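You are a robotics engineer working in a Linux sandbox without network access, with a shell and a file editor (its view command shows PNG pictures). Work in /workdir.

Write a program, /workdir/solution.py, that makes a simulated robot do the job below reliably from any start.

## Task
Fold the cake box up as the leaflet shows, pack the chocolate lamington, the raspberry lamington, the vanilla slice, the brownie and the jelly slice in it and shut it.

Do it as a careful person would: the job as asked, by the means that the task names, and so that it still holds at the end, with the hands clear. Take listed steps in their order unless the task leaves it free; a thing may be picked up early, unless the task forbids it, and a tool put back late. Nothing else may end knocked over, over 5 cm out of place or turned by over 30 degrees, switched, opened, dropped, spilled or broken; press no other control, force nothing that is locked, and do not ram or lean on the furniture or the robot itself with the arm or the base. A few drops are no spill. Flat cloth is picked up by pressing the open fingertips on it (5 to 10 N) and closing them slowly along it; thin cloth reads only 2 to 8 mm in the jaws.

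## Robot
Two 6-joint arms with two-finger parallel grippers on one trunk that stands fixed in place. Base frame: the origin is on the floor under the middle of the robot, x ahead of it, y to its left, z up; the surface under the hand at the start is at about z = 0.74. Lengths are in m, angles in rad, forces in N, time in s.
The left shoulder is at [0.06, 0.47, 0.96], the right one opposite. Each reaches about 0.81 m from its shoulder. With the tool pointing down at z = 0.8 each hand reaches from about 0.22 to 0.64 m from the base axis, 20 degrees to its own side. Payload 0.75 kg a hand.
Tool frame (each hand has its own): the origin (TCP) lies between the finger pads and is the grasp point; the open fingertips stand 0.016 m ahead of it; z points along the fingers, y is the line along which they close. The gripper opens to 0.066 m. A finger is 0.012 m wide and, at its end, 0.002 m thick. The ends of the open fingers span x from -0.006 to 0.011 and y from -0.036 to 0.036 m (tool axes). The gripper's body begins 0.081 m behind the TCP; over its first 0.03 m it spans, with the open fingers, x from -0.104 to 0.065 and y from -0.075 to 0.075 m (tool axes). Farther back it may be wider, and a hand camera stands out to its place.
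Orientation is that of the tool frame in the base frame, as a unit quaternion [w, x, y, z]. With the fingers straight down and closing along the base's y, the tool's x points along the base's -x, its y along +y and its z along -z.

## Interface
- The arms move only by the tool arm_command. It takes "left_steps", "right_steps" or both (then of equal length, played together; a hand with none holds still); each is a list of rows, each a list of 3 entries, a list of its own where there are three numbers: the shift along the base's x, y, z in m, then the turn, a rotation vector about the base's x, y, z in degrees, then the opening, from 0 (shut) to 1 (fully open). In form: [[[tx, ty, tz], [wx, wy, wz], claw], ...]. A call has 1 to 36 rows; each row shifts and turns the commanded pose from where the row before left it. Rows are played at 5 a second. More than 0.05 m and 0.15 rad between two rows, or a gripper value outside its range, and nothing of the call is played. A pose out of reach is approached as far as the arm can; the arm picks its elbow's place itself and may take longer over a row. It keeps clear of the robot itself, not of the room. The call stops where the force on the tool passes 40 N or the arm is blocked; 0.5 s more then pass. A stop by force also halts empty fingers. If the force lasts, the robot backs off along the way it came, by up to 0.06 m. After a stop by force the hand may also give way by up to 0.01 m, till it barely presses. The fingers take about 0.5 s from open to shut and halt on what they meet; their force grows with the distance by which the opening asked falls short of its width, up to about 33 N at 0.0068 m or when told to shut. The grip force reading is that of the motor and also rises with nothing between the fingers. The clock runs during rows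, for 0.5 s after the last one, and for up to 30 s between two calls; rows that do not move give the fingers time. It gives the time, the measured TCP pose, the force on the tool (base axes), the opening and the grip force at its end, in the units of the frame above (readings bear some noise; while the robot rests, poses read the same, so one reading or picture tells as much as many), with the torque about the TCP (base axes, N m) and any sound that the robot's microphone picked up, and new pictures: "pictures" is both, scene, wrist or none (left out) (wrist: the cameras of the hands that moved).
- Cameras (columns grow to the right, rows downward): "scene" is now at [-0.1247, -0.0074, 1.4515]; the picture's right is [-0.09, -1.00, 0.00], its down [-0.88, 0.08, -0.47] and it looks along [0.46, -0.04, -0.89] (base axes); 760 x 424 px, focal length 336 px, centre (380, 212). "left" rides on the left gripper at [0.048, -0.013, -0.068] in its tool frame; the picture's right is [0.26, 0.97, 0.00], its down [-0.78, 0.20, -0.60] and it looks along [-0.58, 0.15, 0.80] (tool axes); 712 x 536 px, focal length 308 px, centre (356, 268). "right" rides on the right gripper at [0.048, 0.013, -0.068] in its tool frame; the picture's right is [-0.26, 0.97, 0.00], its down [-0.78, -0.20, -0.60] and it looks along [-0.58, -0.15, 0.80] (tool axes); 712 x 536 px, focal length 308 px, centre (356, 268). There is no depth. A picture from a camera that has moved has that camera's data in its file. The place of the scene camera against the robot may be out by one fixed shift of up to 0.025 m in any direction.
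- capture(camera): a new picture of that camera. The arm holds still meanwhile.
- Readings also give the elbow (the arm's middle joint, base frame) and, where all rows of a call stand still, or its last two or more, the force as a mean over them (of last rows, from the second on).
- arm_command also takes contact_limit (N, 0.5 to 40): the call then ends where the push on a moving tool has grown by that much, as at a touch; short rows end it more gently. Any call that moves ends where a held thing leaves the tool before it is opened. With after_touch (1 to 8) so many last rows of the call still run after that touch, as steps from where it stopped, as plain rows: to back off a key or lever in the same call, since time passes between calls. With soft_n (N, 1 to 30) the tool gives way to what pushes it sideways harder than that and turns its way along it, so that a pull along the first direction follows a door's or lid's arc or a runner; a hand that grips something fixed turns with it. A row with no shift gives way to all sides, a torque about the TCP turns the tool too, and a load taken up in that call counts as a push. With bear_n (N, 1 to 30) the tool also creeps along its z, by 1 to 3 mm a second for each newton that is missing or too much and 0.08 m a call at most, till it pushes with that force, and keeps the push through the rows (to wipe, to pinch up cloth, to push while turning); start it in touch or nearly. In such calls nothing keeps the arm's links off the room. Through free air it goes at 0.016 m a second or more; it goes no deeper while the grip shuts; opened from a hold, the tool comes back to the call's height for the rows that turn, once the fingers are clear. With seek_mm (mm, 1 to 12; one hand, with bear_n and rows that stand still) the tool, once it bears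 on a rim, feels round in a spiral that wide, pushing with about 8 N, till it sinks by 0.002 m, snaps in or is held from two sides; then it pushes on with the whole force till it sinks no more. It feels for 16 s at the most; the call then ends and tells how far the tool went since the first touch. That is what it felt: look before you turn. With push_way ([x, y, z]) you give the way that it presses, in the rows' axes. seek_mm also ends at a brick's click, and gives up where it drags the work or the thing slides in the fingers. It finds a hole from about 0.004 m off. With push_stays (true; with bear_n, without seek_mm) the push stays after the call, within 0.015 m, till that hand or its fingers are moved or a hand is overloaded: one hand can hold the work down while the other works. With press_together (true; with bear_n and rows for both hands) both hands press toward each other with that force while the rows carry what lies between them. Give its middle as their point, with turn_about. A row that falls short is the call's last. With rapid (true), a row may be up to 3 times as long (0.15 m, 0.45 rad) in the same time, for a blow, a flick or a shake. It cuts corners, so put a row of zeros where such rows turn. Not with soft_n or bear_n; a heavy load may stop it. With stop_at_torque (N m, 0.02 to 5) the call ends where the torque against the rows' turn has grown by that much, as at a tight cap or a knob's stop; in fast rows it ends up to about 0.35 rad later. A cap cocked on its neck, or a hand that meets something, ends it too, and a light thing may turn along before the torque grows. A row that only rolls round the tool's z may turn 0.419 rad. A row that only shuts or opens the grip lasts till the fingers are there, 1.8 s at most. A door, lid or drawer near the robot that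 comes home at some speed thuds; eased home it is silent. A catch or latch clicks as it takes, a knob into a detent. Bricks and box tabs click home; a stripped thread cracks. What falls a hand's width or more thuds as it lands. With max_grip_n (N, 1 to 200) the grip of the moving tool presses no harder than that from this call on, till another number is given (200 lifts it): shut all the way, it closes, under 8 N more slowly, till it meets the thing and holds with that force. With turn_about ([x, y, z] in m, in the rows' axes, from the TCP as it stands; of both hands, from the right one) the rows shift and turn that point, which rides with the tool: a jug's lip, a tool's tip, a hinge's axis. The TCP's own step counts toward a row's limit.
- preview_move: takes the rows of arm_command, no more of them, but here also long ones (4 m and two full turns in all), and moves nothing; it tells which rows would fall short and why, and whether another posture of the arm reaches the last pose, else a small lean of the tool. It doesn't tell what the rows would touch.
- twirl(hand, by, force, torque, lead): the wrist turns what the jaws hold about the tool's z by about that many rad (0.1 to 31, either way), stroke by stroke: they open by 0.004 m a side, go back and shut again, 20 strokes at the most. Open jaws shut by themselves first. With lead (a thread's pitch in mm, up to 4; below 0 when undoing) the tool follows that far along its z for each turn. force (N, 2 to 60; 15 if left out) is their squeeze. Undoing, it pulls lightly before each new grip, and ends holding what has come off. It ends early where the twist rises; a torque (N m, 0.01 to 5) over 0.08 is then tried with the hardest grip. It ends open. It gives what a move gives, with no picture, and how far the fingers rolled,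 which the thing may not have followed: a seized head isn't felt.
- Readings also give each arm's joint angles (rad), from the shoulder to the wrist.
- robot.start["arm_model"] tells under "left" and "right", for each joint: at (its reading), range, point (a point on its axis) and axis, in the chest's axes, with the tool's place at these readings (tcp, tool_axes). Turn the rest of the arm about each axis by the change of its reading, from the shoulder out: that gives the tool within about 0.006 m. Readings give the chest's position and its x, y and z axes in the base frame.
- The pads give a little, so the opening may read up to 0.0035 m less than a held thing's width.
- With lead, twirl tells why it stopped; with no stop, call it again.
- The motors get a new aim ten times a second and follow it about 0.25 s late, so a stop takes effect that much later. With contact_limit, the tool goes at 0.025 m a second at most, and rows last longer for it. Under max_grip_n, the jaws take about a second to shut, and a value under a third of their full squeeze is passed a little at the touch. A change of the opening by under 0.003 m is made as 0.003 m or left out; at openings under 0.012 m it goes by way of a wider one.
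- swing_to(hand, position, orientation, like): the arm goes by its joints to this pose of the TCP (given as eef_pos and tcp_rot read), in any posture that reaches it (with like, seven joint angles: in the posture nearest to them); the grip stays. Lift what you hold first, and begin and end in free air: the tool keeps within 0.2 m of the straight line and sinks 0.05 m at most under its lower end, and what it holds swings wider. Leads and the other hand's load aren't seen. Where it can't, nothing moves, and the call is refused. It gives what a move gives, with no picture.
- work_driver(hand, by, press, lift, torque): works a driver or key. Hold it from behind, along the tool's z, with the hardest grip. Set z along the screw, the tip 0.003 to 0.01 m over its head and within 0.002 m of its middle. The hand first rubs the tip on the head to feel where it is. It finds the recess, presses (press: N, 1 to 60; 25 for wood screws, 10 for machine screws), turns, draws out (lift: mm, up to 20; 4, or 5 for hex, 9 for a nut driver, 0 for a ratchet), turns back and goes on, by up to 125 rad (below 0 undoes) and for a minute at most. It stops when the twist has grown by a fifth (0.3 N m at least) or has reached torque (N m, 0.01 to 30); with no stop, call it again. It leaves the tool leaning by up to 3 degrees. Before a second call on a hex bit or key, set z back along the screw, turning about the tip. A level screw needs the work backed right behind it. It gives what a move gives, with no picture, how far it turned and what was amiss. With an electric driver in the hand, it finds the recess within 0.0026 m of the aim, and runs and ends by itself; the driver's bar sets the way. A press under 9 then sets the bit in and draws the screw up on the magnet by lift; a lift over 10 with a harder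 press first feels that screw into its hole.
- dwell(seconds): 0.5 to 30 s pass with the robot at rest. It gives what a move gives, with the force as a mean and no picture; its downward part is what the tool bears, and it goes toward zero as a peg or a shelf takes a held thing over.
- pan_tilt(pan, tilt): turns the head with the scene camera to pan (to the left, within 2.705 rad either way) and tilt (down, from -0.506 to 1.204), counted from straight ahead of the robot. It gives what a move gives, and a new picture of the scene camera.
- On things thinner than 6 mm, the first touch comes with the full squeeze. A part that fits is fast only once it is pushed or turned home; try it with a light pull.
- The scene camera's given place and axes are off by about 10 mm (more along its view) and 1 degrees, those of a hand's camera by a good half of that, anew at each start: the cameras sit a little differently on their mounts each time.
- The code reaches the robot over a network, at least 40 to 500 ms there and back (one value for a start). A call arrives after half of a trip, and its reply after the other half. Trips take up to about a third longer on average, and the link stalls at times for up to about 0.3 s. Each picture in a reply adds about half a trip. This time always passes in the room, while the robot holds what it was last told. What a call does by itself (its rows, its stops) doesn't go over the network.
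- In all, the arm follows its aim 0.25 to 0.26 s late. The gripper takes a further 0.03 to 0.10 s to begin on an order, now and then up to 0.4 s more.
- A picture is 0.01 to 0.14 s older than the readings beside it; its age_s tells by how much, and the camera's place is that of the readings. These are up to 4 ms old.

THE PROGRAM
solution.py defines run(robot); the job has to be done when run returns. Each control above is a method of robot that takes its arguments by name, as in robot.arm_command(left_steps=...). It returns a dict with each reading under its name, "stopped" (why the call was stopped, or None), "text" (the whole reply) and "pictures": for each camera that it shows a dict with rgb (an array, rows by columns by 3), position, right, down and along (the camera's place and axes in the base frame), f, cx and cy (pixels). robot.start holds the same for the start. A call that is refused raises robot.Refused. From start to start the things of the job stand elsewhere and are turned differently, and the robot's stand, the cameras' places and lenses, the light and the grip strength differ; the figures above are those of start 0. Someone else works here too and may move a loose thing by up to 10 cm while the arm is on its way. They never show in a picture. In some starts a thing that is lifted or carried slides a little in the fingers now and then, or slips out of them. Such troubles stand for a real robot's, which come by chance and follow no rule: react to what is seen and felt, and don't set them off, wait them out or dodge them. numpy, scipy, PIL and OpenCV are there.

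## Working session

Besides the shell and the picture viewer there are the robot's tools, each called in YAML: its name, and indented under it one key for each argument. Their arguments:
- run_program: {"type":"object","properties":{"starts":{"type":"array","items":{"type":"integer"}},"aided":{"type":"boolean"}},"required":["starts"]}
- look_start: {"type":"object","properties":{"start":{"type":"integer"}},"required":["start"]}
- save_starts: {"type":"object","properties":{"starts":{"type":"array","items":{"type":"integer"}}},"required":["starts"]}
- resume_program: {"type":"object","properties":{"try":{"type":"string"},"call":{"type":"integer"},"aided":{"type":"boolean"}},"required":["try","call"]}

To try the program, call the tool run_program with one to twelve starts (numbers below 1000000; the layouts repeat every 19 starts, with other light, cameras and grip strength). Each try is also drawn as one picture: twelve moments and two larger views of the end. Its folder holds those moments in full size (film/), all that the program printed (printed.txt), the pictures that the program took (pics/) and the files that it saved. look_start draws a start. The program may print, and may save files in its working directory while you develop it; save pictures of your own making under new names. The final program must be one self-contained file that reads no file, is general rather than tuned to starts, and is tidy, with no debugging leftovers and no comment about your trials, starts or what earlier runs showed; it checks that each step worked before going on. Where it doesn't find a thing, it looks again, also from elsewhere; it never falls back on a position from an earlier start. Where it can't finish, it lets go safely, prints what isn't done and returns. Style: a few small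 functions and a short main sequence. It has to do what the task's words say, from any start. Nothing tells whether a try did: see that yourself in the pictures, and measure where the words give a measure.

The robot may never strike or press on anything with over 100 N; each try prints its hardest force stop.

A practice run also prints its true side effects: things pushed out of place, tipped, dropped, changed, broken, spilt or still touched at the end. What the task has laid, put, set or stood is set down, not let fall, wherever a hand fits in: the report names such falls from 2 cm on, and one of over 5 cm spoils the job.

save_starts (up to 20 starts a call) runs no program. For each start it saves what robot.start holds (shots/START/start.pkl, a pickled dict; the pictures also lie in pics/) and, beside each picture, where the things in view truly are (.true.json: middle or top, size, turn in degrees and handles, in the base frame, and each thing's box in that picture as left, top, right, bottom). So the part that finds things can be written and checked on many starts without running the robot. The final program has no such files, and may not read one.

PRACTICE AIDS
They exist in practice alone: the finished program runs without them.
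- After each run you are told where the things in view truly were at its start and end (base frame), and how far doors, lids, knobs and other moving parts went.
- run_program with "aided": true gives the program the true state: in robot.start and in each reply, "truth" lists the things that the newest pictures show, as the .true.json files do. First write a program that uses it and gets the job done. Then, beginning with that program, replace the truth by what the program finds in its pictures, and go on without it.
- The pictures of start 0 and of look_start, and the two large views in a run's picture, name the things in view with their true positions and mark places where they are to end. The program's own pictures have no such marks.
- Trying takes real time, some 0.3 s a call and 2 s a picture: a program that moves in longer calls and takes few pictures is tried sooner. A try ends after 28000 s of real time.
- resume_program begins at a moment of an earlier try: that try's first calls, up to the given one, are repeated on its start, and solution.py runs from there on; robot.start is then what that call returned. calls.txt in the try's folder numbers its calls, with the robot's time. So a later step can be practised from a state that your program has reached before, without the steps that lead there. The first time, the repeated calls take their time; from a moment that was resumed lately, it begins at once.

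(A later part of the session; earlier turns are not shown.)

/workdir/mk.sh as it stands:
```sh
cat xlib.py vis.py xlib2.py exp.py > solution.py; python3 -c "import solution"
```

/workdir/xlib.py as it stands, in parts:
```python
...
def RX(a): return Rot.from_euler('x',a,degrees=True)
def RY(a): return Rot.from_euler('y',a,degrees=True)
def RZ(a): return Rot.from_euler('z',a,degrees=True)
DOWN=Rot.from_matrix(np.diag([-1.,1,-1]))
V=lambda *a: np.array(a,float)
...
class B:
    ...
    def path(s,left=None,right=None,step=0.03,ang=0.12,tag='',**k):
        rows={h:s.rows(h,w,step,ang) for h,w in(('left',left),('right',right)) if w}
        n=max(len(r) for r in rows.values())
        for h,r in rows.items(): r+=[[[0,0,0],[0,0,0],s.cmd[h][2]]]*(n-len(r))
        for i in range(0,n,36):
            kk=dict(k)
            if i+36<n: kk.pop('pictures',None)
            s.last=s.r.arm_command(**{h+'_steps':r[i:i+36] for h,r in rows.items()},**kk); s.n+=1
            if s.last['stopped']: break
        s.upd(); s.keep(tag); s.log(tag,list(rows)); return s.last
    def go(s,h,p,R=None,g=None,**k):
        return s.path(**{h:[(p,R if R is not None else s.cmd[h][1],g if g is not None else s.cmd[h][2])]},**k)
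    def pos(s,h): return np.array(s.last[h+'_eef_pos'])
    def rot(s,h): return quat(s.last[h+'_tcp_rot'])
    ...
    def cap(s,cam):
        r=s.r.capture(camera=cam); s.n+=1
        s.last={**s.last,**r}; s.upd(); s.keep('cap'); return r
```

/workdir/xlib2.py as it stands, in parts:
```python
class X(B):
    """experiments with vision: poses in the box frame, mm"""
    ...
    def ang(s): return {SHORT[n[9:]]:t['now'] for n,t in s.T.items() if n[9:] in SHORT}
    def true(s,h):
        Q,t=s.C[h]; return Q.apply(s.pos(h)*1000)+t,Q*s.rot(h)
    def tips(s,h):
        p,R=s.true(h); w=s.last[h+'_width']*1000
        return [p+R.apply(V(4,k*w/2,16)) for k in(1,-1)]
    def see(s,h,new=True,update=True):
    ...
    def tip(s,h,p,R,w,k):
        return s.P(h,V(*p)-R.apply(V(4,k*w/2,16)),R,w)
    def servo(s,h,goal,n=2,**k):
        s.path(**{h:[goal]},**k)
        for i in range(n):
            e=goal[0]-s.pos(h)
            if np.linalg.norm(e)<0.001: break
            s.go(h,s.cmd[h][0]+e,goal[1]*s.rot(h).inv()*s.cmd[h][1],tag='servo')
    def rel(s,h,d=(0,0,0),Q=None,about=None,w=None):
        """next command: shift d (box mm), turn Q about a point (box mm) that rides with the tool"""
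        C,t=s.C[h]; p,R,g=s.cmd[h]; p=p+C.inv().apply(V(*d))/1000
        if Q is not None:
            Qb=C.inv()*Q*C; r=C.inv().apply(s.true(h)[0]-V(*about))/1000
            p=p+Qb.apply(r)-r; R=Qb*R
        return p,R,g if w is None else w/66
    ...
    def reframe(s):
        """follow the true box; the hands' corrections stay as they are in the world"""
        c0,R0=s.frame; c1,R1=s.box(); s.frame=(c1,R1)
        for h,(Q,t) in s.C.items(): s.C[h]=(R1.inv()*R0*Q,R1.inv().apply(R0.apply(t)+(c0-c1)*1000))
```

run_program:
  starts: [16]
  aided: true

```text
start 16: the program ran to its end; ended at 45 s after 38 calls; force stops 0; side effects: slice box is still touched; picture: runs/018_start16/film.png
truly, at the start (base frame, m): cake box middle [0.343, 0.17, 0.741], turned 9.0 degrees; chocolate lamington middle [0.384, -0.314, 0.764], turned -17.0 degrees; cake box inside top [0.343, 0.171, 0.743], turned 9.0 degrees; raspberry lamington middle [0.458, -0.336, 0.764], turned -17.0 degrees; vanilla slice middle [0.408, -0.232, 0.763], turned -17.0 degrees; brownie middle [0.482, -0.255, 0.762], turned -17.0 degrees; jelly slice middle [0.456, -0.153, 0.763], turned -17.0 degrees; cake box front wall middle [0.363, 0.048, 0.741], turned to -0.0 degrees (shut 90.0, open 0.0); cake box wall top middle [0.368, 0.018, 0.741], turned to -0.0 degrees (shut 90.0, open 0.0); cake board middle [0.445, -0.243, 0.745], turned -17.0 degrees; cake box inner wall middle [0.372, -0.011, 0.741], turned to -0.0 degrees (shut 90.0, open 0.0); cake box left front ear middle [0.246, 0.03, 0.741], turned to -0.0 degrees (shut 90.0, open 0.0); cake box right front ear middle [0.479, 0.068, 0.741], turned to -0.0 degrees (shut 90.0, open 0.0); cake box left side middle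 [0.227, 0.151, 0.741], turned to 0.0 degrees (shut 90.0, open 0.0); cake box right side middle [0.46, 0.189, 0.741], turned to 0.0 degrees (shut 90.0, open 0.0); cake box back wall middle [0.324, 0.291, 0.741], turned to -0.0 degrees (shut 90.0, open 0.0)
truly, at the end (base frame, m): cake box middle [0.341, 0.167, 0.741], turned 14.0 degrees; chocolate lamington middle [0.384, -0.314, 0.764], turned -17.0 degrees; cake box inside top [0.341, 0.168, 0.743], turned 14.0 degrees; raspberry lamington middle [0.458, -0.336, 0.764], turned -17.0 degrees; vanilla slice middle [0.408, -0.232, 0.763], turned -17.0 degrees; brownie middle [0.482, -0.255, 0.762], turned -17.0 degrees; jelly slice middle [0.456, -0.153, 0.763], turned -17.0 degrees; cake box right front ear middle [0.486, 0.077, 0.748], turned to 13.0 degrees (shut 90.0, open 0.0); cake box right side middle [0.456, 0.196, 0.742], turned to 0.2 degrees (shut 90.0, open 0.0); cake box back wall middle [0.311, 0.286, 0.742], turned to 0.0 degrees (shut 90.0, open 0.0); cake box right back ear middle [0.426, 0.314, 0.742], turned to 0.2 degrees (shut 90.0, open 0.0); cake box wall top middle [0.379, 0.018, 0.742], turned to 0.0 degrees (shut 90.0, open 0.0); cake box inner wall middle [0.386, -0.01, 0.742], turned to -0.0 degrees (shut 90.0, open 0.0); cake box front wall middle [0.371, 0.047, 0.742], turned to 0.0 degrees (shut 90.0, open 0.0); cake box left side middle [0.227, 0.138, 0.742], turned to 0.0 degrees (shut 90.0, open 0.0); cake box lid middle [0.283, 0.401, 0.742], turned to -0.0 degrees (shut 90.0, open 0.0)
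truly, parts that move: cake box front wall turns from 90 (shut) to 0 (open) degrees: -0 at the start, -0 to -0 on the way, 0 at the end; cake box wall top turns from 90 (shut) to 0 (open) degrees: -0 at the start, -0 to -0 on the way, 0 at the end; cake box inner wall turns from 90 (shut) to 0 (open) degrees: -0 at the start, -0 to -0 on the way, -0 at the end; cake box left front ear turns from 90 (shut) to 0 (open) degrees: -0 at the start, -0 to -0 on the way, -0 at the end; cake box right front ear turns from 90 (shut) to 0 (open) degrees: -0 at the start, -0 to 32.1 on the way, 13 at the end; cake box left side turns from 90 (shut) to 0 (open) degrees: 0 at the start, 0 to 0 on the way, 0 at the end; cake box right side turns from 90 (shut) to 0 (open) degrees: 0 at the start, 0 to 4.3 on the way, 0.2 at the end; cake box back wall turns from 90 (shut) to 0 (open) degrees: -0 at the start, -0 to 0.1 on the way, 0 at the end
14 tilt l: [144.7  57.8   3.9] [92.1 57.6  3.1] e[ 0.9  0.2 13.4] F[ 1 -1 15] w52.6 g8 box[2 0 1] y9 t0 RS=4.0
22 rdown r: [ 130.6 -135.8   33.7] [ 116.1 -156.8    3.2] e[ 0.9 -4.6  3.5] F[-6 -5  8] w39.8 g0 box[0 0 1] y9 t0 RS=4.2
  see r tips [ 131.  -136.7   32.8] [ 116.6 -157.8    2.2] z [0.44, 0.63, -0.64] 25 0.11
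24 wedge r: [ 138.4 -131.9   33. ] [ 123.9 -152.8    2.3] e[ 4.1 -7.7  3.6] F[-8 -6  9] w39.8 g0 box[0 0 1] y9 t0 RFE=1.1 RS=4.3
25 wedge r: [ 144.9 -125.4   33.6] [ 130.4 -146.2    3. ] e[ 6.6 -9.2  4.3] F[-7 -6  8] w39.8 g0 box[ 1 -1  1] y9 t0 RFE=6.3 RS=4.3
26 wedge r: [ 150.1 -118.5   34.1] [ 135.6 -139.4    3.3] e[  7.7 -10.3   4.7] F[-11 -12  11] w40.0 g0 box[ 2 -1  2] y10 t0 RFE=10.2 RS=4.2
  see r tips [ 149.6 -121.6   32.1] [ 134.9 -142.2    1.2] z [0.47, 0.62, -0.63] 15 0.25
28  l: [139.6  60.8   4.6] [93.9 60.5  3.8] e[1.2 2.8 6.1] F[ 5 -4  2] w45.7 g3 box[-2  0  1] y10 t0 RFE=9.7 RS=2.7
29 open l: [144.5  62.4  15.5] [78.4 62.4 15.6] e[-3.8  4.3 -2.6] F[ 4 -4 -4] w66.1 g0 box[-9  0  2] y11 t0 RFE=7.8
30  l: [72.4 54.2 28.4] [ 6.4 54.4 30.7] e[-2.1  4.1 -0.5] F[ 4 -5 -3] w66.1 g0 box[-9  0  2] y11 t0 RFE=7.8
31 hold l: [74.3 51.4  5.2] [ 8.8 51.2  6.5] e[-0.2  1.5 11.9] F[-1  2 13] w65.5 g0 box[-9  0  1] y11 t0 RFE=8.5
32 wedge r: [ 151.3 -116.8   32. ] [ 136.4 -137.7    1.2] e[  7.1 -11.7  -2.2] F[-7 -6  5] w40.0 g0 box[-8  0  1] y11 t0 RFE=11.2
33 wedge r: [ 152.8 -113.3   35.2] [ 137.6 -134.5    4.4] e[  6.5 -14.4  -5.9] F[-7 -8  3] w40.3 g1 box[-7  0  1] y12 t0 RFE=15.7
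34 wedge r: [ 158.  -108.5   42.2] [ 142.9 -129.5   11.3] e[  9.7 -15.4  -6.1] F[-7 -9  3] w40.3 g0 box[-5 -2  1] y13 t0 RFE=22.3
35 wedge r: [ 159.9 -102.1   51.2] [ 144.9 -122.9   20.3] e[  9.6 -15.   -4.1] F[ -9 -11   4] w40.1 g1 box[-4 -3  1] y14 t0 RFE=32.0
37 back r: [ 128.  -136.4   33.7] [ 112.9 -157.9    3.6] e[ -1.8  -4.6 -20.9] F[ 8  4 -6] w40.0 g0 box[-4 -2  1] y14 t0 RFE=13.0
```

```bash
cd /workdir
cat > exp.py <<'E'
def run(robot):
    b=X(robot); h='left'; b.quiet=1
    def Rt(a): return RX(a)*DOWN   # -y finger is the outer one; a>0 leans outward
    tq=lambda: b.C[h][0].apply(b.last['left_wrist_torque'])[0]
    for n,grip in((6,7),(3,7),(4,7),(2,7)):
        b.reframe(); tilt=6
        b.path(left=[b.tip(h,(112,-157,60),Rt(tilt),66,-1)]); b.see(h)
        b.servo(h,b.tip(h,(112,-155.5,10),Rt(tilt),66,-1)); b.see(h)
        b.servo(h,b.tip(h,(112,-153,5),Rt(tilt),66,-1)); t0=tq()
        b.path(left=[b.rel(h,(0,0,-18))],step=.004,tag='press')
        st=lambda: f' ({b.last["left_width"]*1000:.1f} g{b.last["left_grasp_force"]:.0f} F{b.last["left_force"][2]:.0f} T{tq():.2f} y{b.tips(h)[1][1]:.0f} z{b.tips(h)[1][2]:.1f}/{b.tips(h)[0][2]:.1f} {b.ang()["RFE"]:.1f})'
        o=f'{n} {t0:.2f}'+st()
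        for i in range(n):
            b.path(left=[b.rel(h,(0,0,0),RX(-1),b.true(h)[0]+V(0,0,-16))]); o+=st()
        b.path(left=[b.rel(h,w=0)],tag='close',max_grip_n=grip); o+='\n   '+st()
        for a in(4,8,30):
            b.path(left=[b.rel(h,(0,0,0),RX(-a),b.tips(h)[0],w=0)],ang=.06,tag='tilt'); o+=st()
            if b.last['left_width']<0.047: break
        b.path(left=[b.rel(h,(0,0,8))]); b.path(left=[b.rel(h,(0,0,10),w=66)],tag='open')
        b.path(left=[b.rel(h,(0,20,40),w=66)],tag='up')
        print(o,b.ang()['RFE'])
        if b.ang()['RFE']>3: break
E
sh mk.sh
```

```text
(no output)
```

run_program:
  starts: [16]
  aided: true

```text
start 16: the program ran to its end; ended at 103 s after 76 calls; force stops 4, the hardest at 40 N; side effects: none; picture: runs/019_start16/film.png
truly, at the start (base frame, m): cake box middle [0.343, 0.17, 0.741], turned 9.0 degrees; chocolate lamington middle [0.384, -0.314, 0.764], turned -17.0 degrees; cake box inside top [0.343, 0.171, 0.743], turned 9.0 degrees; raspberry lamington middle [0.458, -0.336, 0.764], turned -17.0 degrees; vanilla slice middle [0.408, -0.232, 0.763], turned -17.0 degrees; brownie middle [0.482, -0.255, 0.762], turned -17.0 degrees; jelly slice middle [0.456, -0.153, 0.763], turned -17.0 degrees; cake box front wall middle [0.363, 0.048, 0.741], turned to -0.0 degrees (shut 90.0, open 0.0); cake box wall top middle [0.368, 0.018, 0.741], turned to -0.0 degrees (shut 90.0, open 0.0); cake board middle [0.445, -0.243, 0.745], turned -17.0 degrees; cake box inner wall middle [0.372, -0.011, 0.741], turned to -0.0 degrees (shut 90.0, open 0.0); cake box left front ear middle [0.246, 0.03, 0.741], turned to -0.0 degrees (shut 90.0, open 0.0); cake box right front ear middle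 [0.479, 0.068, 0.741], turned to -0.0 degrees (shut 90.0, open 0.0); cake box left side middle [0.227, 0.151, 0.741], turned to 0.0 degrees (shut 90.0, open 0.0); cake box right side middle [0.46, 0.189, 0.741], turned to 0.0 degrees (shut 90.0, open 0.0); cake box back wall middle [0.324, 0.291, 0.741], turned to -0.0 degrees (shut 90.0, open 0.0)
truly, at the end (base frame, m): cake box middle [0.341, 0.154, 0.742], turned 9.0 degrees; chocolate lamington middle [0.384, -0.314, 0.764], turned -17.0 degrees; cake box inside top [0.34, 0.155, 0.743], turned 9.0 degrees; raspberry lamington middle [0.458, -0.336, 0.764], turned -17.0 degrees; vanilla slice middle [0.408, -0.232, 0.763], turned -17.0 degrees; brownie middle [0.482, -0.255, 0.762], turned -17.0 degrees; jelly slice middle [0.456, -0.153, 0.763], turned -17.0 degrees; cake box right front ear middle [0.477, 0.052, 0.742], turned to 0.0 degrees (shut 90.0, open 0.0); cake box right side middle [0.457, 0.173, 0.741], turned to -0.0 degrees (shut 90.0, open 0.0); cake box front wall middle [0.361, 0.032, 0.742], turned to 0.0 degrees (shut 90.0, open 0.0); cake box wall top middle [0.365, 0.002, 0.742], turned to -0.0 degrees (shut 90.0, open 0.0); cake box inner wall middle [0.37, -0.027, 0.742], turned to -0.0 degrees (shut 90.0, open 0.0); leaflet middle [0.664, 0.236, 0.873], turned -101.0 degrees; cake board middle [0.445, -0.243, 0.745], turned -17.0 degrees; cake box left front ear middle [0.244, 0.014, 0.742], turned to 0.0 degrees (shut 90.0, open 0.0); cake box right back ear middle [0.437, 0.294, 0.742], turned to 0.0 degrees (shut 90.0, open 0.0)
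truly, parts that move: cake box front wall turns from 90 (shut) to 0 (open) degrees: -0 at the start, -0 to -0 on the way, 0 at the end; cake box wall top turns from 90 (shut) to 0 (open) degrees: -0 at the start, -0 to -0 on the way, -0 at the end; cake box inner wall turns from 90 (shut) to 0 (open) degrees: -0 at the start, -0 to -0 on the way, -0 at the end; cake box left front ear turns from 90 (shut) to 0 (open) degrees: -0 at the start, -0 to -0 on the way, 0 at the end; cake box right front ear turns from 90 (shut) to 0 (open) degrees: -0 at the start, -0 to 13.1 on the way, 0 at the end; cake box left side turns from 90 (shut) to 0 (open) degrees: 0 at the start, 0 to 0 on the way, 0 at the end; cake box right side turns from 90 (shut) to 0 (open) degrees: 0 at the start, 0 to 0 on the way, -0 at the end; cake box back wall turns from 90 (shut) to 0 (open) degrees: -0 at the start, -0 to -0 on the way, -0 at the end
 T0.72 y-159 z2.2/4.4 0.0)
    (54.7 g5 F15 T0.81 y-151 z2.5/4.5 0.0) (41.6 g2 F16 T0.46 y-143 z6.6/5.3 0.0) 0.0
4 -0.05 (64.6 g0 F10 T-0.05 y-154 z-0.3/5.7 0.0) (63.9 g0 F14 T-0.12 y-155 z-0.5/4.7 0.0) (63.9 g0 F14 T-0.12 y-154 z-0.4/4.1 0.0) (66.1 g1 F12 T0.77 y-157 z0.8/3.7 0.0) (66.1 g1 F14 T0.80 y-157 z1.7/3.8 0.0)
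    (59.4 g9 F13 T0.54 y-153 z2.5/4.1 0.8) (58.5 g5 F14 T0.78 y-154 z7.2/4.8 4.8) (58.3 g5 F16 T0.80 y-153 z17.4/6.6 13.1) (26.6 g0 F2 T0.06 y-126 z25.8/8.4 0.0) 0.0
62  l: [117.4 -99.1  84.1] [ 117.  -164.9   81.6] e[ 4.8 -8.3 69.6] F[-5  9  2] w65.9 g0 box[0 0 2] y9 t0  |stopped in row 2 (left hand): the force on the tool passed its limit at 40 N (the readings are from after the stop); the commanded pose is now the measured one
63 servo l: [ 122.2 -105.3   87.6] [ 122.4 -171.2   87. ] e[ 14.2 -22.4 143.7] F[-5 10  2] w65.9 g0 box[0 0 2] y9 t0  |left hand out of reach, approached as far as the arm can: row 3 (row 3: joint 2 at its end (1 is at the shoulder); short by 0.012 m and 0.017 rad) |stopped in row 3 (left hand): the force on the tool passed its limit at 40 N (the readings are from after the stop); the commanded pose is now the measured one
64 servo l: [ 125.2 -110.6   91.7] [ 125.3 -176.4   92.8] e[ 26.4 -41.2 222.8] F[  5 -10  -3] w65.9 g0 box[0 0 2] y9 t0  |left hand out of reach, approached as far as the arm can: row 3 (row 3: joint 2 at its end (1 is at the shoulder); short by 0.016 m and 0.035 rad) |stopped in row 3 (left hand): the force on the tool passed its limit at 40 N (the readings are from after the stop); the commanded pose is now the measured one
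66  l: [ 121.8 -109.9  134.3] [ 122.1 -175.8  136.4] e[  8.5 -20.5 127.3] F[-8 14 -6] w65.9 g0 box[0 0 2] y9 t0  |left hand out of reach, approached as far as the arm can: row 3 (row 3: the arm is stretched; short by 0.026 m and 0.035 rad)
68 servo l: [ 121.5 -108.8   89.3] [ 121.5 -174.7   90.9] e[ 19.9 -47.7 248.6] F[-6 12  2] w65.9 g0 box[0 0 2] y9 t0  |left hand out of reach, approached as far as the arm can: row 2 (row 2: joint 2 at its end (1 is at the shoulder); short by 0.021 m and 0.052 rad) |stopped in row 2 (left hand): the force on the tool passed its limit at 40 N (the readings are from after the stop); the commanded pose is now the measured one
2 -0.12 (65.9 g0 F1 T0.15 y-174 z72.1/70.6 0.0) (65.9 g0 F-2 T0.10 y-171 z54.6/53.2 0.0) (65.9 g0 F-2 T0.13 y-170 z52.0/50.1 0.0)
    (0.0 g24 F-1 T0.07 y-137 z57.0/57.0 0.0) (0.0 g24 F-3 T0.16 y-136 z52.9/52.9 0.0) 0.0
```

```bash
cd /workdir && head -8 runs/019_start16/printed.txt | cut -c1-420; sed -n 55,64p runs/019_start16/calls.txt | cut -c1-200
```

```text
6 -0.05 (66.1 g0 F4 T0.16 y-157 z0.0/6.0 -0.0) (65.3 g0 F12 T-0.20 y-157 z-0.6/3.8 -0.0) (65.7 g0 F12 T0.68 y-157 z-0.5/3.3 0.0) (66.1 g0 F13 T0.71 y-157 z1.1/3.5 0.0) (66.1 g0 F15 T0.83 y-157 z2.0/3.7 0.0) (66.1 g0 F14 T0.73 y-158 z4.2/4.1 0.0) (66.1 g0 F15 T0.81 y-158 z5.4/4.3 0.0)
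    (0.0 g2 F12 T0.22 y-118 z4.3/4.3 0.0) (0.0 g0 F16 T0.29 y-120 z5.0/5.0 0.0) 0.2
3 -0.08 (65.5 g0 F7 T0.13 y-161 z9.3/14.3 0.2) (64.8 g0 F12 T-0.26 y-159 z-0.1/4.2 0.2) (65.7 g0 F13 T0.71 y-160 z0.3/4.2 0.0) (65.7 g0 F13 T0.72 y-159 z2.2/4.4 0.0)
    (54.7 g5 F15 T0.81 y-151 z2.5/4.5 0.0) (41.6 g2 F16 T0.46 y-143 z6.6/5.3 0.0) 0.0
4 -0.05 (64.6 g0 F10 T-0.05 y-154 z-0.3/5.7 0.0) (63.9 g0 F14 T-0.12 y-155 z-0.5/4.7 0.0) (63.9 g0 F14 T-0.12 y-154 z-0.4/4.1 0.0) (66.1 g1 F12 T0.77 y-157 z0.8/3.7 0.0) (66.1 g1 F14 T0.80 y-157 z1.7/3.8 0.0)
    (59.4 g9 F13 T0.54 y-153 z2.5/4.1 0.8) (58.5 g5 F14 T0.78 y-154 z7.2/4.8 4.8) (58.3 g5 F16 T0.80 y-153 z17.4/6.6 13.1) (26.6 g0 F2 T0.06 y-126 z25.8/8.4 0.0) 0.0
62  l: [117.4 -99.1  84.1] [ 117.  -164.9   81.6] e[ 4.8 -8.3 69.6] F[-5  9  2] w65.9 g0 box[0 0 2] y9 t0  |stopped in row 2 (left hand): the force on the tool passed its limit at 40 N (the readings are from after the stop); the commanded pose is now the measured one
63 servo l: [ 122.2 -105.3   87.6] [ 122.4 -171.2   87. ] e[ 14.2 -22.4 143.7] F[-5 10  2] w65.9 g0 box[0 0 2] y9 t0  |left hand out of reach, approached as far as the arm can: row 3 (row 3: joint 2 at its end (1 is at the shoulder); short by 0.012 m and 0.017 rad) |stopped in row 3 (left hand): the force on the tool passed its limit at 40 N (the readings are from after the stop); the commanded pose is now the measur
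55 72.0 s arm_command
56 74.7 s arm_command
57 76.1 s arm_command
58 77.5 s arm_command
59 78.7 s arm_command
60 81.0 s arm_command
61 81.2 s capture
62 82.8 s arm_command
63 84.3 s arm_command
64 85.7 s arm_command
```

```bash
cd /workdir && python3 - <<'E'
s=open('xlib.py').read()
s=s.replace("""            if s.last['stopped']: break
""","""            if s.last['stopped']: break
        if 'commanded pose is now the measured' in s.last['text'] or 'out of reach' in s.last['text'] or s.last['stopped']:
            for h in rows: s.cmd[h][:2]=s.pos(h),s.rot(h)
""")
open('xlib.py','w').write(s)
E
cat > exp.py <<'E'
def pinch(b,h,name,pt,psi,grip,seq,press=16):
    """psi: yaw of the outward direction (0 = -y)"""
    Z=RZ(psi); out=Z.apply(V(0,-1,0)); ax=Z.apply(V(1,0,0)); Q=lambda a: Rot.from_rotvec(np.radians(a)*ax)
    k=-1; R=Q(5.5)*Z*DOWN
    if abs(psi)>100 or psi==90: k=1; R=Q(5.5)*Z*RZ(180)*DOWN
    i=0 if k<0 else 1
    tq=lambda: b.C[h][0].apply(b.last[h+'_wrist_torque'])@ax
    b.reframe(); p=V(*pt,0)
    b.path(**{h:[b.tip(h,p+5*out+V(0,0,60),R,66,k)]}); b.see(h)
    b.servo(h,b.tip(h,p+3.5*out+V(0,0,10),R,66,k)); b.see(h)
    b.servo(h,b.tip(h,p+1*out+V(0,0,5),R,66,k))
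    b.path(**{h:[b.rel(h,(0,0,-press))]},step=.004,tag='press')
    st=lambda: f' ({b.last[h+"_width"]*1000:.1f} g{b.last[h+"_grasp_force"]:.0f} F{b.last[h+"_force"][2]:.0f} T{tq():.1f} o{(b.tips(h)[1-i]-p)@out:.0f} z{b.tips(h)[1-i][2]:.1f}/{b.tips(h)[i][2]:.1f} {b.ang()[name]:.1f})'
    o=f'{name} {grip}'+st(); t0=tq()
    for n in range(12):
        b.path(**{h:[b.rel(h,(0,0,0),Q(-.5),b.true(h)[0]+V(0,0,-16))]}); t0=min(t0,tq())
        if tq()>t0+0.45: break
    o+=f' n{n}'+st()
    b.path(**{h:[b.rel(h,w=0)]},tag='close',max_grip_n=grip); o+='\n   '+st()
    for a in seq:
        b.path(**{h:[b.rel(h,(0,0,0),Q(-a),b.tips(h)[i],w=0)]},ang=.06,tag='tilt'); o+=st()
        if b.last[h+'_grasp_force']<2.5 or b.last[h+'_width']<.04: break
    b.path(**{h:[b.rel(h,(0,0,10))]}); b.path(**{h:[b.rel(h,(0,0,10),w=66)]},tag='open')
    b.path(**{h:[b.rel(h,V(0,0,40)-15*out,w=66)]},tag='up')
    print(o,b.ang()[name]); return b.ang()[name]
def run(robot):
    b=X(robot); h='left'; b.quiet=1
    for g in(10,13):
        if pinch(b,h,'RS',(144.5,0),90,g,[4,4,4,5,6,8,10])>3: break
    for g in(7,9):
        if pinch(b,h,'RFE',(112,-152),0,g,[6,6,6,6,8,10])>3: break
E
sh mk.sh
```

```text
(no output)
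```

run_program:
  starts: [16]
  aided: true

```text
start 16: the program ran to its end; ended at 89 s after 67 calls; force stops 0; side effects: none; picture: runs/020_start16/film.png
truly, at the start (base frame, m): cake box middle [0.343, 0.17, 0.741], turned 9.0 degrees; chocolate lamington middle [0.384, -0.314, 0.764], turned -17.0 degrees; cake box inside top [0.343, 0.171, 0.743], turned 9.0 degrees; raspberry lamington middle [0.458, -0.336, 0.764], turned -17.0 degrees; vanilla slice middle [0.408, -0.232, 0.763], turned -17.0 degrees; brownie middle [0.482, -0.255, 0.762], turned -17.0 degrees; jelly slice middle [0.456, -0.153, 0.763], turned -17.0 degrees; cake box front wall middle [0.363, 0.048, 0.741], turned to -0.0 degrees (shut 90.0, open 0.0); cake box wall top middle [0.368, 0.018, 0.741], turned to -0.0 degrees (shut 90.0, open 0.0); cake board middle [0.445, -0.243, 0.745], turned -17.0 degrees; cake box inner wall middle [0.372, -0.011, 0.741], turned to -0.0 degrees (shut 90.0, open 0.0); cake box left front ear middle [0.246, 0.03, 0.741], turned to -0.0 degrees (shut 90.0, open 0.0); cake box right front ear middle [0.479, 0.068, 0.741], turned to -0.0 degrees (shut 90.0, open 0.0); cake box left side middle [0.227, 0.151, 0.741], turned to 0.0 degrees (shut 90.0, open 0.0); cake box right side middle [0.46, 0.189, 0.741], turned to 0.0 degrees (shut 90.0, open 0.0); cake box back wall middle [0.324, 0.291, 0.741], turned to -0.0 degrees (shut 90.0, open 0.0)
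truly, at the end (base frame, m): cake box middle [0.347, 0.162, 0.742], turned 6.0 degrees; chocolate lamington middle [0.384, -0.314, 0.764], turned -17.0 degrees; cake box inside top [0.347, 0.164, 0.743], turned 6.0 degrees; raspberry lamington middle [0.458, -0.336, 0.764], turned -17.0 degrees; vanilla slice middle [0.408, -0.232, 0.763], turned -17.0 degrees; brownie middle [0.482, -0.255, 0.762], turned -17.0 degrees; jelly slice middle [0.456, -0.153, 0.763], turned -17.0 degrees; cake box right front ear middle [0.476, 0.052, 0.748], turned to 12.6 degrees (shut 90.0, open 0.0); cake box right side middle [0.464, 0.173, 0.742], turned to -0.0 degrees (shut 90.0, open 0.0); cake box front wall middle [0.359, 0.039, 0.742], turned to 0.0 degrees (shut 90.0, open 0.0); cake box wall top middle [0.362, 0.009, 0.742], turned to 0.0 degrees (shut 90.0, open 0.0); cake box inner wall middle [0.365, -0.02, 0.742], turned to 0.0 degrees (shut 90.0, open 0.0); cake box right back ear middle [0.452, 0.295, 0.742], turned to 0.2 degrees (shut 90.0, open 0.0); leaflet middle [0.664, 0.236, 0.873], turned -101.0 degrees; cake box left front ear middle [0.241, 0.028, 0.742], turned to 0.0 degrees (shut 90.0, open 0.0); cake box back wall middle [0.335, 0.284, 0.742], turned to -0.0 degrees (shut 90.0, open 0.0)
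truly, parts that move: cake box front wall turns from 90 (shut) to 0 (open) degrees: -0 at the start, -0 to -0 on the way, 0 at the end; cake box wall top turns from 90 (shut) to 0 (open) degrees: -0 at the start, -0 to -0 on the way, 0 at the end; cake box inner wall turns from 90 (shut) to 0 (open) degrees: -0 at the start, -0 to -0 on the way, 0 at the end; cake box left front ear turns from 90 (shut) to 0 (open) degrees: -0 at the start, -0 to -0 on the way, 0 at the end; cake box right front ear turns from 90 (shut) to 0 (open) degrees: -0 at the start, -0 to 44.9 on the way, 12.6 at the end; cake box left side turns from 90 (shut) to 0 (open) degrees: 0 at the start, 0 to 0 on the way, 0 at the end; cake box right side turns from 90 (shut) to 0 (open) degrees: 0 at the start, -0.1 to 9 on the way, -0 at the end; cake box back wall turns from 90 (shut) to 0 (open) degrees: -0 at the start, -0 to -0 on the way, -0 at the end
RS 10 (65.2 g0 F13 T-0.2 o3 z1.0/6.6 -0.0) n5 (66.1 g1 F16 T0.8 o4 z1.7/4.0 0.0)
    (63.7 g8 F14 T0.7 o2 z1.7/3.9 0.1) (63.7 g8 F18 T1.0 o2 z6.2/4.5 4.5) (52.4 g2 F18 T0.8 o-6 z10.8/5.0 0.3) 0.3
RS 13 (65.2 g0 F11 T-0.1 o2 z0.8/6.0 0.2) n4 (64.8 g0 F13 T0.2 o2 z1.0/3.8 0.2)
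    (48.6 g12 F10 T0.5 o-2 z2.2/3.6 1.3) (48.6 g12 F13 T0.6 o-2 z6.1/4.5 4.9) (48.6 g12 F13 T0.8 o-3 z10.1/5.1 9.0) (22.1 g1 F7 T0.1 o-22 z9.3/5.5 -0.0) 0.0
RFE 7 (66.1 g0 F4 T0.1 o6 z5.9/11.3 0.6) n2 (66.1 g0 F5 T0.5 o5 z-2.0/2.2 0.0)
    (57.1 g5 F6 T0.4 o-1 z-1.2/2.4 0.1) (57.1 g5 F10 T0.6 o-1 z5.6/3.6 5.5) (57.1 g5 F10 T0.7 o-1 z13.4/5.0 12.1) (56.5 g8 F11 T0.7 o-3 z20.9/6.4 18.7) (56.5 g8 F11 T0.6 o-5 z27.3/7.3 24.9) (56.5 g9 F10 T0.5 o-9 z35.1/7.9 33.5) (56.2 g8 F8 T0.3 o-15 z41.3/5.8 44.9) 12.6
```

```bash
cd /workdir
python3 - <<'E'
s=open('exp.py').read()
s=s[:s.index('def run')]
s=s.replace("""    b.path(**{h:[b.rel(h,(0,0,10))]}); b.path(**{h:[b.rel(h,(0,0,10),w=66)]},tag='open')
""","""    b.path(**{h:[b.rel(h,(0,0,0),w=66)]},tag='open'); o+=st()
""").replace("V(0,0,40)-15*out","V(0,0,60)")
open('pinch.py','w').write(s)
E
echo 'cat xlib.py vis.py xlib2.py pinch.py exp.py > solution.py; python3 -c "import solution"' > mk.sh
cat > exp.py <<'E'
def run(robot):
    b=X(robot); h='left'; b.quiet=1
    for g in(7,9,7,9):
        if pinch(b,h,'RFE',(112,-152),0,g,[8,10,10,10])>3: break
    b.reframe(); R=RZ(-90)*DOWN
    b.path(left=[b.tip(h,(151,-126,70),R,66,1)]); b.see(h)
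    b.servo(h,b.tip(h,(151,-126,12),R,66,1)); b.quiet=0; b.see(h)
    b.servo(h,b.tip(h,(151,-126,5),R,66,1))
    b.path(left=[b.rel(h,(0,0,-7))],step=.004,tag='press')
    b.path(left=[b.rel(h,w=0)],tag='close',max_grip_n=25)
    for a in(6,8,10,12,12):
        b.path(left=[b.rel(h,(0,0,0),RY(-a),b.tips(h)[1],w=0)],ang=.06,tag='tilt'); print('    T',b.C[h][0].apply(b.last['left_wrist_torque'])*100)
    b.cap(h)
    b.path(left=[b.rel(h,w=62)],tag='open'); print('    T',b.C[h][0].apply(b.last['left_wrist_torque'])*100)
    b.path(left=[b.rel(h,(-20,0,50))],tag='up'); b.cap(h); b.cap('scene')
E
sh mk.sh
```

```text
(no output)
```

run_program:
  starts: [16]
  aided: true

```text
start 16: the program ran to its end; ended at 51 s after 41 calls; force stops 0; side effects: none; picture: runs/021_start16/film.png
truly, at the start (base frame, m): cake box middle [0.343, 0.17, 0.741], turned 9.0 degrees; chocolate lamington middle [0.384, -0.314, 0.764], turned -17.0 degrees; cake box inside top [0.343, 0.171, 0.743], turned 9.0 degrees; raspberry lamington middle [0.458, -0.336, 0.764], turned -17.0 degrees; vanilla slice middle [0.408, -0.232, 0.763], turned -17.0 degrees; brownie middle [0.482, -0.255, 0.762], turned -17.0 degrees; jelly slice middle [0.456, -0.153, 0.763], turned -17.0 degrees; cake box front wall middle [0.363, 0.048, 0.741], turned to -0.0 degrees (shut 90.0, open 0.0); cake box wall top middle [0.368, 0.018, 0.741], turned to -0.0 degrees (shut 90.0, open 0.0); cake board middle [0.445, -0.243, 0.745], turned -17.0 degrees; cake box inner wall middle [0.372, -0.011, 0.741], turned to -0.0 degrees (shut 90.0, open 0.0); cake box left front ear middle [0.246, 0.03, 0.741], turned to -0.0 degrees (shut 90.0, open 0.0); cake box right front ear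 middle [0.479, 0.068, 0.741], turned to -0.0 degrees (shut 90.0, open 0.0); cake box left side middle [0.227, 0.151, 0.741], turned to 0.0 degrees (shut 90.0, open 0.0); cake box right side middle [0.46, 0.189, 0.741], turned to 0.0 degrees (shut 90.0, open 0.0); cake box back wall middle [0.324, 0.291, 0.741], turned to -0.0 degrees (shut 90.0, open 0.0)
truly, at the end (base frame, m): cake box middle [0.341, 0.174, 0.742], turned 10.0 degrees; chocolate lamington middle [0.384, -0.314, 0.764], turned -17.0 degrees; cake box inside top [0.341, 0.175, 0.743], turned 10.0 degrees; raspberry lamington middle [0.458, -0.336, 0.764], turned -17.0 degrees; vanilla slice middle [0.408, -0.232, 0.763], turned -17.0 degrees; brownie middle [0.482, -0.255, 0.762], turned -17.0 degrees; jelly slice middle [0.456, -0.153, 0.763], turned -17.0 degrees; cake box right front ear middle [0.476, 0.072, 0.754], turned to 3.7 degrees (shut 90.0, open 0.0); cake box front wall middle [0.362, 0.052, 0.742], turned to -0.7 degrees (shut 90.0, open 0.0); cake box wall top middle [0.367, 0.023, 0.742], turned to 1.1 degrees (shut 90.0, open 0.0); cake box inner wall middle [0.372, -0.006, 0.742], turned to 1.2 degrees (shut 90.0, open 0.0); cake box right side middle [0.456, 0.193, 0.752], turned to 21.9 degrees (shut 90.0, open 0.0); cake box left front ear middle [0.246, 0.033, 0.742], turned to 0.0 degrees (shut 90.0, open 0.0); cake box left side middle [0.225, 0.154, 0.742], turned to 0.6 degrees (shut 90.0, open 0.0); cake board middle [0.445, -0.243, 0.745], turned -17.0 degrees; cake box right back ear middle [0.435, 0.314, 0.751], turned to -0.0 degrees (shut 90.0, open 0.0)
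truly, parts that move: cake box front wall turns from 90 (shut) to 0 (open) degrees: -0 at the start, -3.6 to -0 on the way, -0.7 at the end; cake box wall top turns from 90 (shut) to 0 (open) degrees: -0 at the start, -0 to 2.8 on the way, 1.1 at the end; cake box inner wall turns from 90 (shut) to 0 (open) degrees: -0 at the start, -0 to 1.3 on the way, 1.2 at the end; cake box left front ear turns from 90 (shut) to 0 (open) degrees: -0 at the start, -0 to -0 on the way, 0 at the end; cake box right front ear turns from 90 (shut) to 0 (open) degrees: -0 at the start, -2.6 to 19.1 on the way, 3.7 at the end; cake box left side turns from 90 (shut) to 0 (open) degrees: 0 at the start, 0 to 0.6 on the way, 0.6 at the end; cake box right side turns from 90 (shut) to 0 (open) degrees: 0 at the start, -0.1 to 49.1 on the way, 21.9 at the end; cake box back wall turns from 90 (shut) to 0 (open) degrees: -0 at the start, -0 to -0 on the way, -0 at the end
RFE 7 (65.2 g0 F9 T-0.2 o3 z0.5/6.1 0.3) n3 (66.1 g0 F12 T0.7 o5 z1.1/4.6 0.3)
    (53.1 g6 F8 T0.3 o-1 z2.4/4.6 0.9) (53.1 g6 F15 T0.9 o-1 z11.6/6.8 8.5) (53.1 g6 F17 T0.8 o-3 z24.1/9.9 19.1) (34.4 g0 F4 T0.1 o-18 z24.7/9.7 0.0) (65.2 g0 F10 T0.2 o6 z38.5/9.1 0.0) 3.4
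  see l tips [ 154.4 -129.6   12. ] [  88.3 -129.7   11.4] z [0.01, -0.01, -1.0] 29 0.12
27  l: [ 147.6 -124.7    2.6] [  81.7 -124.6    4.3] e[-3.   1.4 -1.6] F[ 6 -8  1] w65.9 g0 box[0 0 2] y9 t0 RFE=3.4
28 servo l: [ 147.7 -124.3    3.3] [  81.6 -124.5    4.1] e[-6.2  2.9 -2.9] F[  5 -10   2] w66.1 g0 box[0 0 2] y9 t0 RFE=3.4
29 servo l: [ 148.  -124.2    3.6] [  81.9 -124.3    4.2] e[-9.1  4.5 -4. ] F[-3  2  3] w66.1 g0 box[0 0 1] y9 t0 RFE=3.4
30 press l: [ 152.9 -125.6    4.4] [  86.8 -125.6    4.3] e[-4.4  3.3  3.5] F[-6 10  4] w66.1 g0 box[ 1 -1  2] y9 t0 RFE=3.4
31 close l: [ 143.4 -126.5    4.2] [  97.  -126.5    4.1] e[-4.   2.4  3.3] F[-6  8  3] w46.4 g23 box[ 2 -2  2] y9 t0 RFE=3.3
32 tilt l: [ 143.2 -127.1    6.8] [  97.  -127.1    2.2] e[-3.9  1.8  1.2] F[ 4 -7  5] w46.4 g23 box[ 2 -2  2] y9 t0 RS=5.5
    T [21.  46.9 14.1]
33 tilt l: [ 141.  -128.    14.1] [  96.  -127.6    3.1] e[-5.   1.1  2.1] F[ 2 -7  5] w46.4 g22 box[ 3 -2  2] y9 t0 RS=13.8
    T [13.2 58.8 13. ]
34 tilt l: [ 136.7 -129.4   22.1] [  94.5 -128.7    3.1] e[-6.7 -0.1  2.2] F[ 0 -6  7] w46.3 g22 box[ 4 -3  2] y9 t0 RFE=-1.8 RS=24.7
    T [33.1 60.8 14. ]
35 tilt l: [ 131.3 -130.2   30. ] [  93.9 -129.3    2.6] e[-7.3 -0.6  1.7] F[ 1 -5  1] w46.4 g22 box[ 6 -4  2] y9 t0 RFE=-2.6 FW=-1.2 RS=37.6
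    T [13.6 34.8 19.3]
36 tilt l: [ 131.9 -128.3   40.7] [ 101.1 -127.9    5.9] e[-0.1  0.9  5.1] F[ 1 -1  4] w46.4 g22 box[13 -5  5] y10 t2 RFE=-2.1 FW=-1.0 WT=1.0 RS=49.0
    T [-5.  36.1 -4.5]
38 open l: [ 138.1 -129.    48. ] [  97.6 -128.     1.6] e[1.1 0.6 6.5] F[ 1 -1  6] w61.6 g0 box[10 -5  3] y10 t1 FW=-3.6 WT=2.8 IW=1.3 RS=26.0
    T [ 2.2 11.2 -6.3]
39 up l: [ 115.  -125.8   81.7] [  73.2 -124.2   35.2] e[-2.5  3.8 -9.8] F[ 3 -6 -6] w62.5 g0 box[1 3 2] y10 t0 RFE=3.7 WT=1.1 IW=1.2 RS=21.9
```

```bash
cd /workdir
cat > exp.py <<'E'
def slit(b,h,name,sx,y,w,press,seq,grip=25):
    out=V(sx,0,0); ax=V(0,-sx,0); Q=lambda a: Rot.from_rotvec(np.radians(-a)*ax)   # a>0 leans outward
    k=sx; R=Q(6)*RZ(-90)*DOWN; i=1 if k>0 else 0
    tq=lambda: -b.C[h][0].apply(b.last[h+'_wrist_torque'])@ax
    b.reframe(); p=V(143*sx,y,0)
    b.path(**{h:[b.tip(h,p+5*out+V(0,0,60),R,w,k)]},max_grip_n=200); b.see(h)
    b.servo(h,b.tip(h,p+3.5*out+V(0,0,10),R,w,k)); b.see(h)
    b.servo(h,b.tip(h,p+1*out+V(0,0,5),R,w,k),n=1)
    b.path(**{h:[b.rel(h,(0,0,-press))]},step=.004,tag='press')
    st=lambda: f' ({b.last[h+"_width"]*1000:.1f} g{b.last[h+"_grasp_force"]:.0f} F{b.last[h+"_force"][2]:.0f} T{tq():.1f} o{(b.tips(h)[1-i]-p)@out:.0f} z{b.tips(h)[1-i][2]:.1f}/{b.tips(h)[i][2]:.1f} {b.ang()[name]:.1f})'
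    o=f'{name} {grip}'+st(); t0=tq()
    for n in range(12):
        b.path(**{h:[b.rel(h,(0,0,0),Q(-.5),b.true(h)[0]+V(0,0,-16))]}); t0=min(t0,tq())
        if tq()>t0+0.4: break
    o+=f' n{n}'+st()
    b.path(**{h:[b.rel(h,w=0)]},tag='close',max_grip_n=grip); o+='\n   '+st()
    for a in seq:
        if b.last[h+'_grasp_force']<2.5 or b.last[h+'_width']<.04: break
        b.path(**{h:[b.rel(h,(0,0,0),Q(-a),b.tips(h)[i],w=0)]},ang=.06,tag='tilt'); o+=st()
    b.path(**{h:[b.rel(h,(0,0,0),w=60)]},tag='open'); o+=st()
    b.path(**{h:[b.rel(h,V(0,0,60),w=60)]},tag='up')
    print(o,b.ang()[name]); return b.ang()[name]
def run(robot):
    b=X(robot); h='left'; b.quiet=1
    for press in(16,20,20):
        if slit(b,h,'RS',1,-118,58,press,[5,10,15,15])>3: break
    for press in(16,20,20):
        if slit(b,h,'LS',-1,-118,58,press,[5,10,15,15])>3: break
E
sh mk.sh
```

```text
(no output)
```

run_program:
  starts: [8]
  aided: true

```text
start 8: the program ran to its end; ended at 131 s after 138 calls; force stops 0; side effects: none; picture: runs/022_start8/film.png
truly, at the start (base frame, m): cake box middle [0.381, 0.265, 0.741], turned -4.0 degrees; chocolate lamington middle [0.304, -0.041, 0.764], turned -103.0 degrees; cake box inside top [0.381, 0.266, 0.743], turned -4.0 degrees; raspberry lamington middle [0.286, -0.116, 0.764], turned -103.0 degrees; vanilla slice middle [0.387, -0.06, 0.763], turned -103.0 degrees; brownie middle [0.369, -0.135, 0.762], turned -103.0 degrees; jelly slice middle [0.469, -0.104, 0.763], turned -103.0 degrees; cake box wall top middle [0.369, 0.112, 0.741], turned to -0.0 degrees (shut 90.0, open 0.0); cake box front wall middle [0.371, 0.142, 0.741], turned to -0.0 degrees (shut 90.0, open 0.0); cake box inner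 wall middle [0.367, 0.082, 0.741], turned to -0.0 degrees (shut 90.0, open 0.0); cake box left front ear middle [0.253, 0.151, 0.741], turned to -0.0 degrees (shut 90.0, open 0.0); cake board middle [0.378, -0.097, 0.745], turned -103.0 degrees; cake box right front ear middle [0.489, 0.133, 0.741], turned to -0.0 degrees (shut 90.0, open 0.0); cake box left side middle [0.263, 0.274, 0.741], turned to 0.0 degrees (shut 90.0, open 0.0); cake box right side middle [0.498, 0.255, 0.741], turned to 0.0 degrees (shut 90.0, open 0.0); cake box back wall middle [0.39, 0.387, 0.741], turned to -0.0 degrees (shut 90.0, open 0.0)
truly, at the end (base frame, m): cake box middle [0.377, 0.265, 0.742], turned -9.0 degrees; chocolate lamington middle [0.304, -0.041, 0.764], turned -103.0 degrees; cake box inside top [0.377, 0.266, 0.743], turned -9.0 degrees; raspberry lamington middle [0.286, -0.116, 0.764], turned -103.0 degrees; vanilla slice middle [0.387, -0.06, 0.763], turned -103.0 degrees; brownie middle [0.369, -0.135, 0.762], turned -103.0 degrees; jelly slice middle [0.469, -0.104, 0.763], turned -103.0 degrees; cake box left front ear middle [0.24, 0.163, 0.742], turned to 0.0 degrees (shut 90.0, open 0.0); cake box left side middle [0.26, 0.284, 0.742], turned to 0.0 degrees (shut 90.0, open 0.0); cake box front wall middle [0.357, 0.143, 0.742], turned to 0.0 degrees (shut 90.0, open 0.0); cake box wall top middle [0.352, 0.114, 0.742], turned to 0.1 degrees (shut 90.0, open 0.0); cake box inner wall middle [0.347, 0.085, 0.742], turned to 0.0 degrees (shut 90.0, open 0.0); cake box left back ear middle [0.28, 0.405, 0.742], turned to -0.0 degrees (shut 90.0, open 0.0); cake box right front ear middle [0.473, 0.125, 0.742], turned to 0.0 degrees (shut 90.0, open 0.0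); cake box right side middle [0.493, 0.246, 0.742], turned to -0.1 degrees (shut 90.0, open 0.0); cake box back wall middle [0.397, 0.386, 0.742], turned to -0.1 degrees (shut 90.0, open 0.0)
truly, parts that move: cake box wall top turns from 90 (shut) to 0 (open) degrees: -0 at the start, -0 to 0.1 on the way, 0.1 at the end; cake box front wall turns from 90 (shut) to 0 (open) degrees: -0 at the start, -0 to -0 on the way, 0 at the end; cake box inner wall turns from 90 (shut) to 0 (open) degrees: -0 at the start, -0 to -0 on the way, 0 at the end; cake box left front ear turns from 90 (shut) to 0 (open) degrees: -0 at the start, -0 to -0 on the way, 0 at the end; cake box right front ear turns from 90 (shut) to 0 (open) degrees: -0 at the start, -0 to 0.1 on the way, 0 at the end; cake box left side turns from 90 (shut) to 0 (open) degrees: 0 at the start, 0 to 0 on the way, 0 at the end; cake box right side turns from 90 (shut) to 0 (open) degrees: 0 at the start, -0.1 to 0 on the way, -0.1 at the end; cake box back wall turns from 90 (shut) to 0 (open) degrees: -0 at the start, -0.1 to -0 on the way, -0.1 at the end
 -1  3] w57.3 g0 box[0 0 2] y-9 t0  |left hand out of reach, approached as far as the arm can: row 1 (row 1: the arm would meet the robot's body; short by 0.011 m and 0.0 rad)
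98 servo l: [ -88.7 -118.2   20.5] [-145.7 -117.9   14.6] e[0. 0. 0.] F[ 0 -1  3] w57.3 g0 box[0 0 2] y-9 t0  |left hand out of reach, approached as far as the arm can: row 1 (row 1: the arm would meet the robot's body; short by 0.01 m and 0.0 rad)
99 press l: [ -88.9 -118.1   20.4] [-145.8 -117.8   14.5] e[0. 0. 0.] F[1 0 2] w57.3 g0 box[0 0 2] y-9 t0  |left hand out of reach, approached as far as the arm can: row 1 (row 1: the arm would meet the robot's body; short by 0.004 m and 0.0 rad)
LS 25 (57.3 g0 F2 T-0.1 o3 z14.5/20.4 0.0) n11 (57.3 g0 F1 T0.1 o6 z16.2/16.0 0.0)
    (0.0 g20 F1 T0.1 o-22 z15.4/15.4 0.0) (60.2 g0 F-0 T-0.1 o8 z15.6/15.2 0.0) 0.0
117  l: [ -88.7 -118.4   36.5] [-145.7 -118.2   30.7] e[0. 0. 0.] F[ 1 -1  3] w57.3 g0 box[0 0 2] y-9 t0  |left hand out of reach, approached as far as the arm can: row 2 (row 2: the arm would meet the robot's body; short by 0.019 m and 0.0 rad)
118 servo l: [ -88.8 -118.2   36.4] [-145.8 -118.    30.6] e[0. 0. 0.] F[ 2 -1  3] w57.3 g0 box[0 0 2] y-9 t0  |left hand out of reach, approached as far as the arm can: row 1 (row 1: the arm would meet the robot's body; short by 0.02 m and 0.0 rad)
119 servo l: [ -88.8 -118.1   36.2] [-145.8 -117.9   30.4] e[0. 0. 0.] F[ 0 -1  3] w57.3 g0 box[0 0 2] y-9 t0  |left hand out of reach, approached as far as the arm can: row 1 (row 1: the arm would meet the robot's body; short by 0.021 m and 0.0 rad)
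121  l: [ -88.8 -117.7   22.8] [-145.8 -118.    16.7] e[0. 0. 0.] F[ 1 -1  2] w57.3 g0 box[0 0 2] y-9 t0  |left hand out of reach, approached as far as the arm can: row 1 (row 1: the arm would meet the robot's body; short by 0.012 m and 0.0 rad)
122 servo l: [ -88.8 -117.6   22.7] [-145.8 -117.9   16.6] e[0. 0. 0.] F[ 1 -1  2] w57.3 g0 box[0 0 2] y-9 t0  |left hand out of reach, approached as far as the arm can: row 1 (row 1: the arm would meet the robot's body; short by 0.012 m and 0.0 rad)
123 press l: [ -89.1 -117.2   21.9] [-146.1 -117.4   15.9] e[0. 0. 0.] F[ 0 -1  3] w57.3 g0 box[0 0 2] y-9 t0  |left hand out of reach, approached as far as the arm can: row 1 (row 1: the arm would meet the robot's body; short by 0.004 m and 0.0 rad)
LS 25 (57.3 g0 F3 T-0.1 o3 z15.9/21.9 0.0) n11 (57.3 g0 F2 T0.1 o6 z16.4/16.4 0.0)
    (0.0 g19 F1 T-0.1 o-22 z16.4/16.4 0.0) (60.0 g0 F0 T0.1 o8 z16.8/16.5 0.0) 0.0
```

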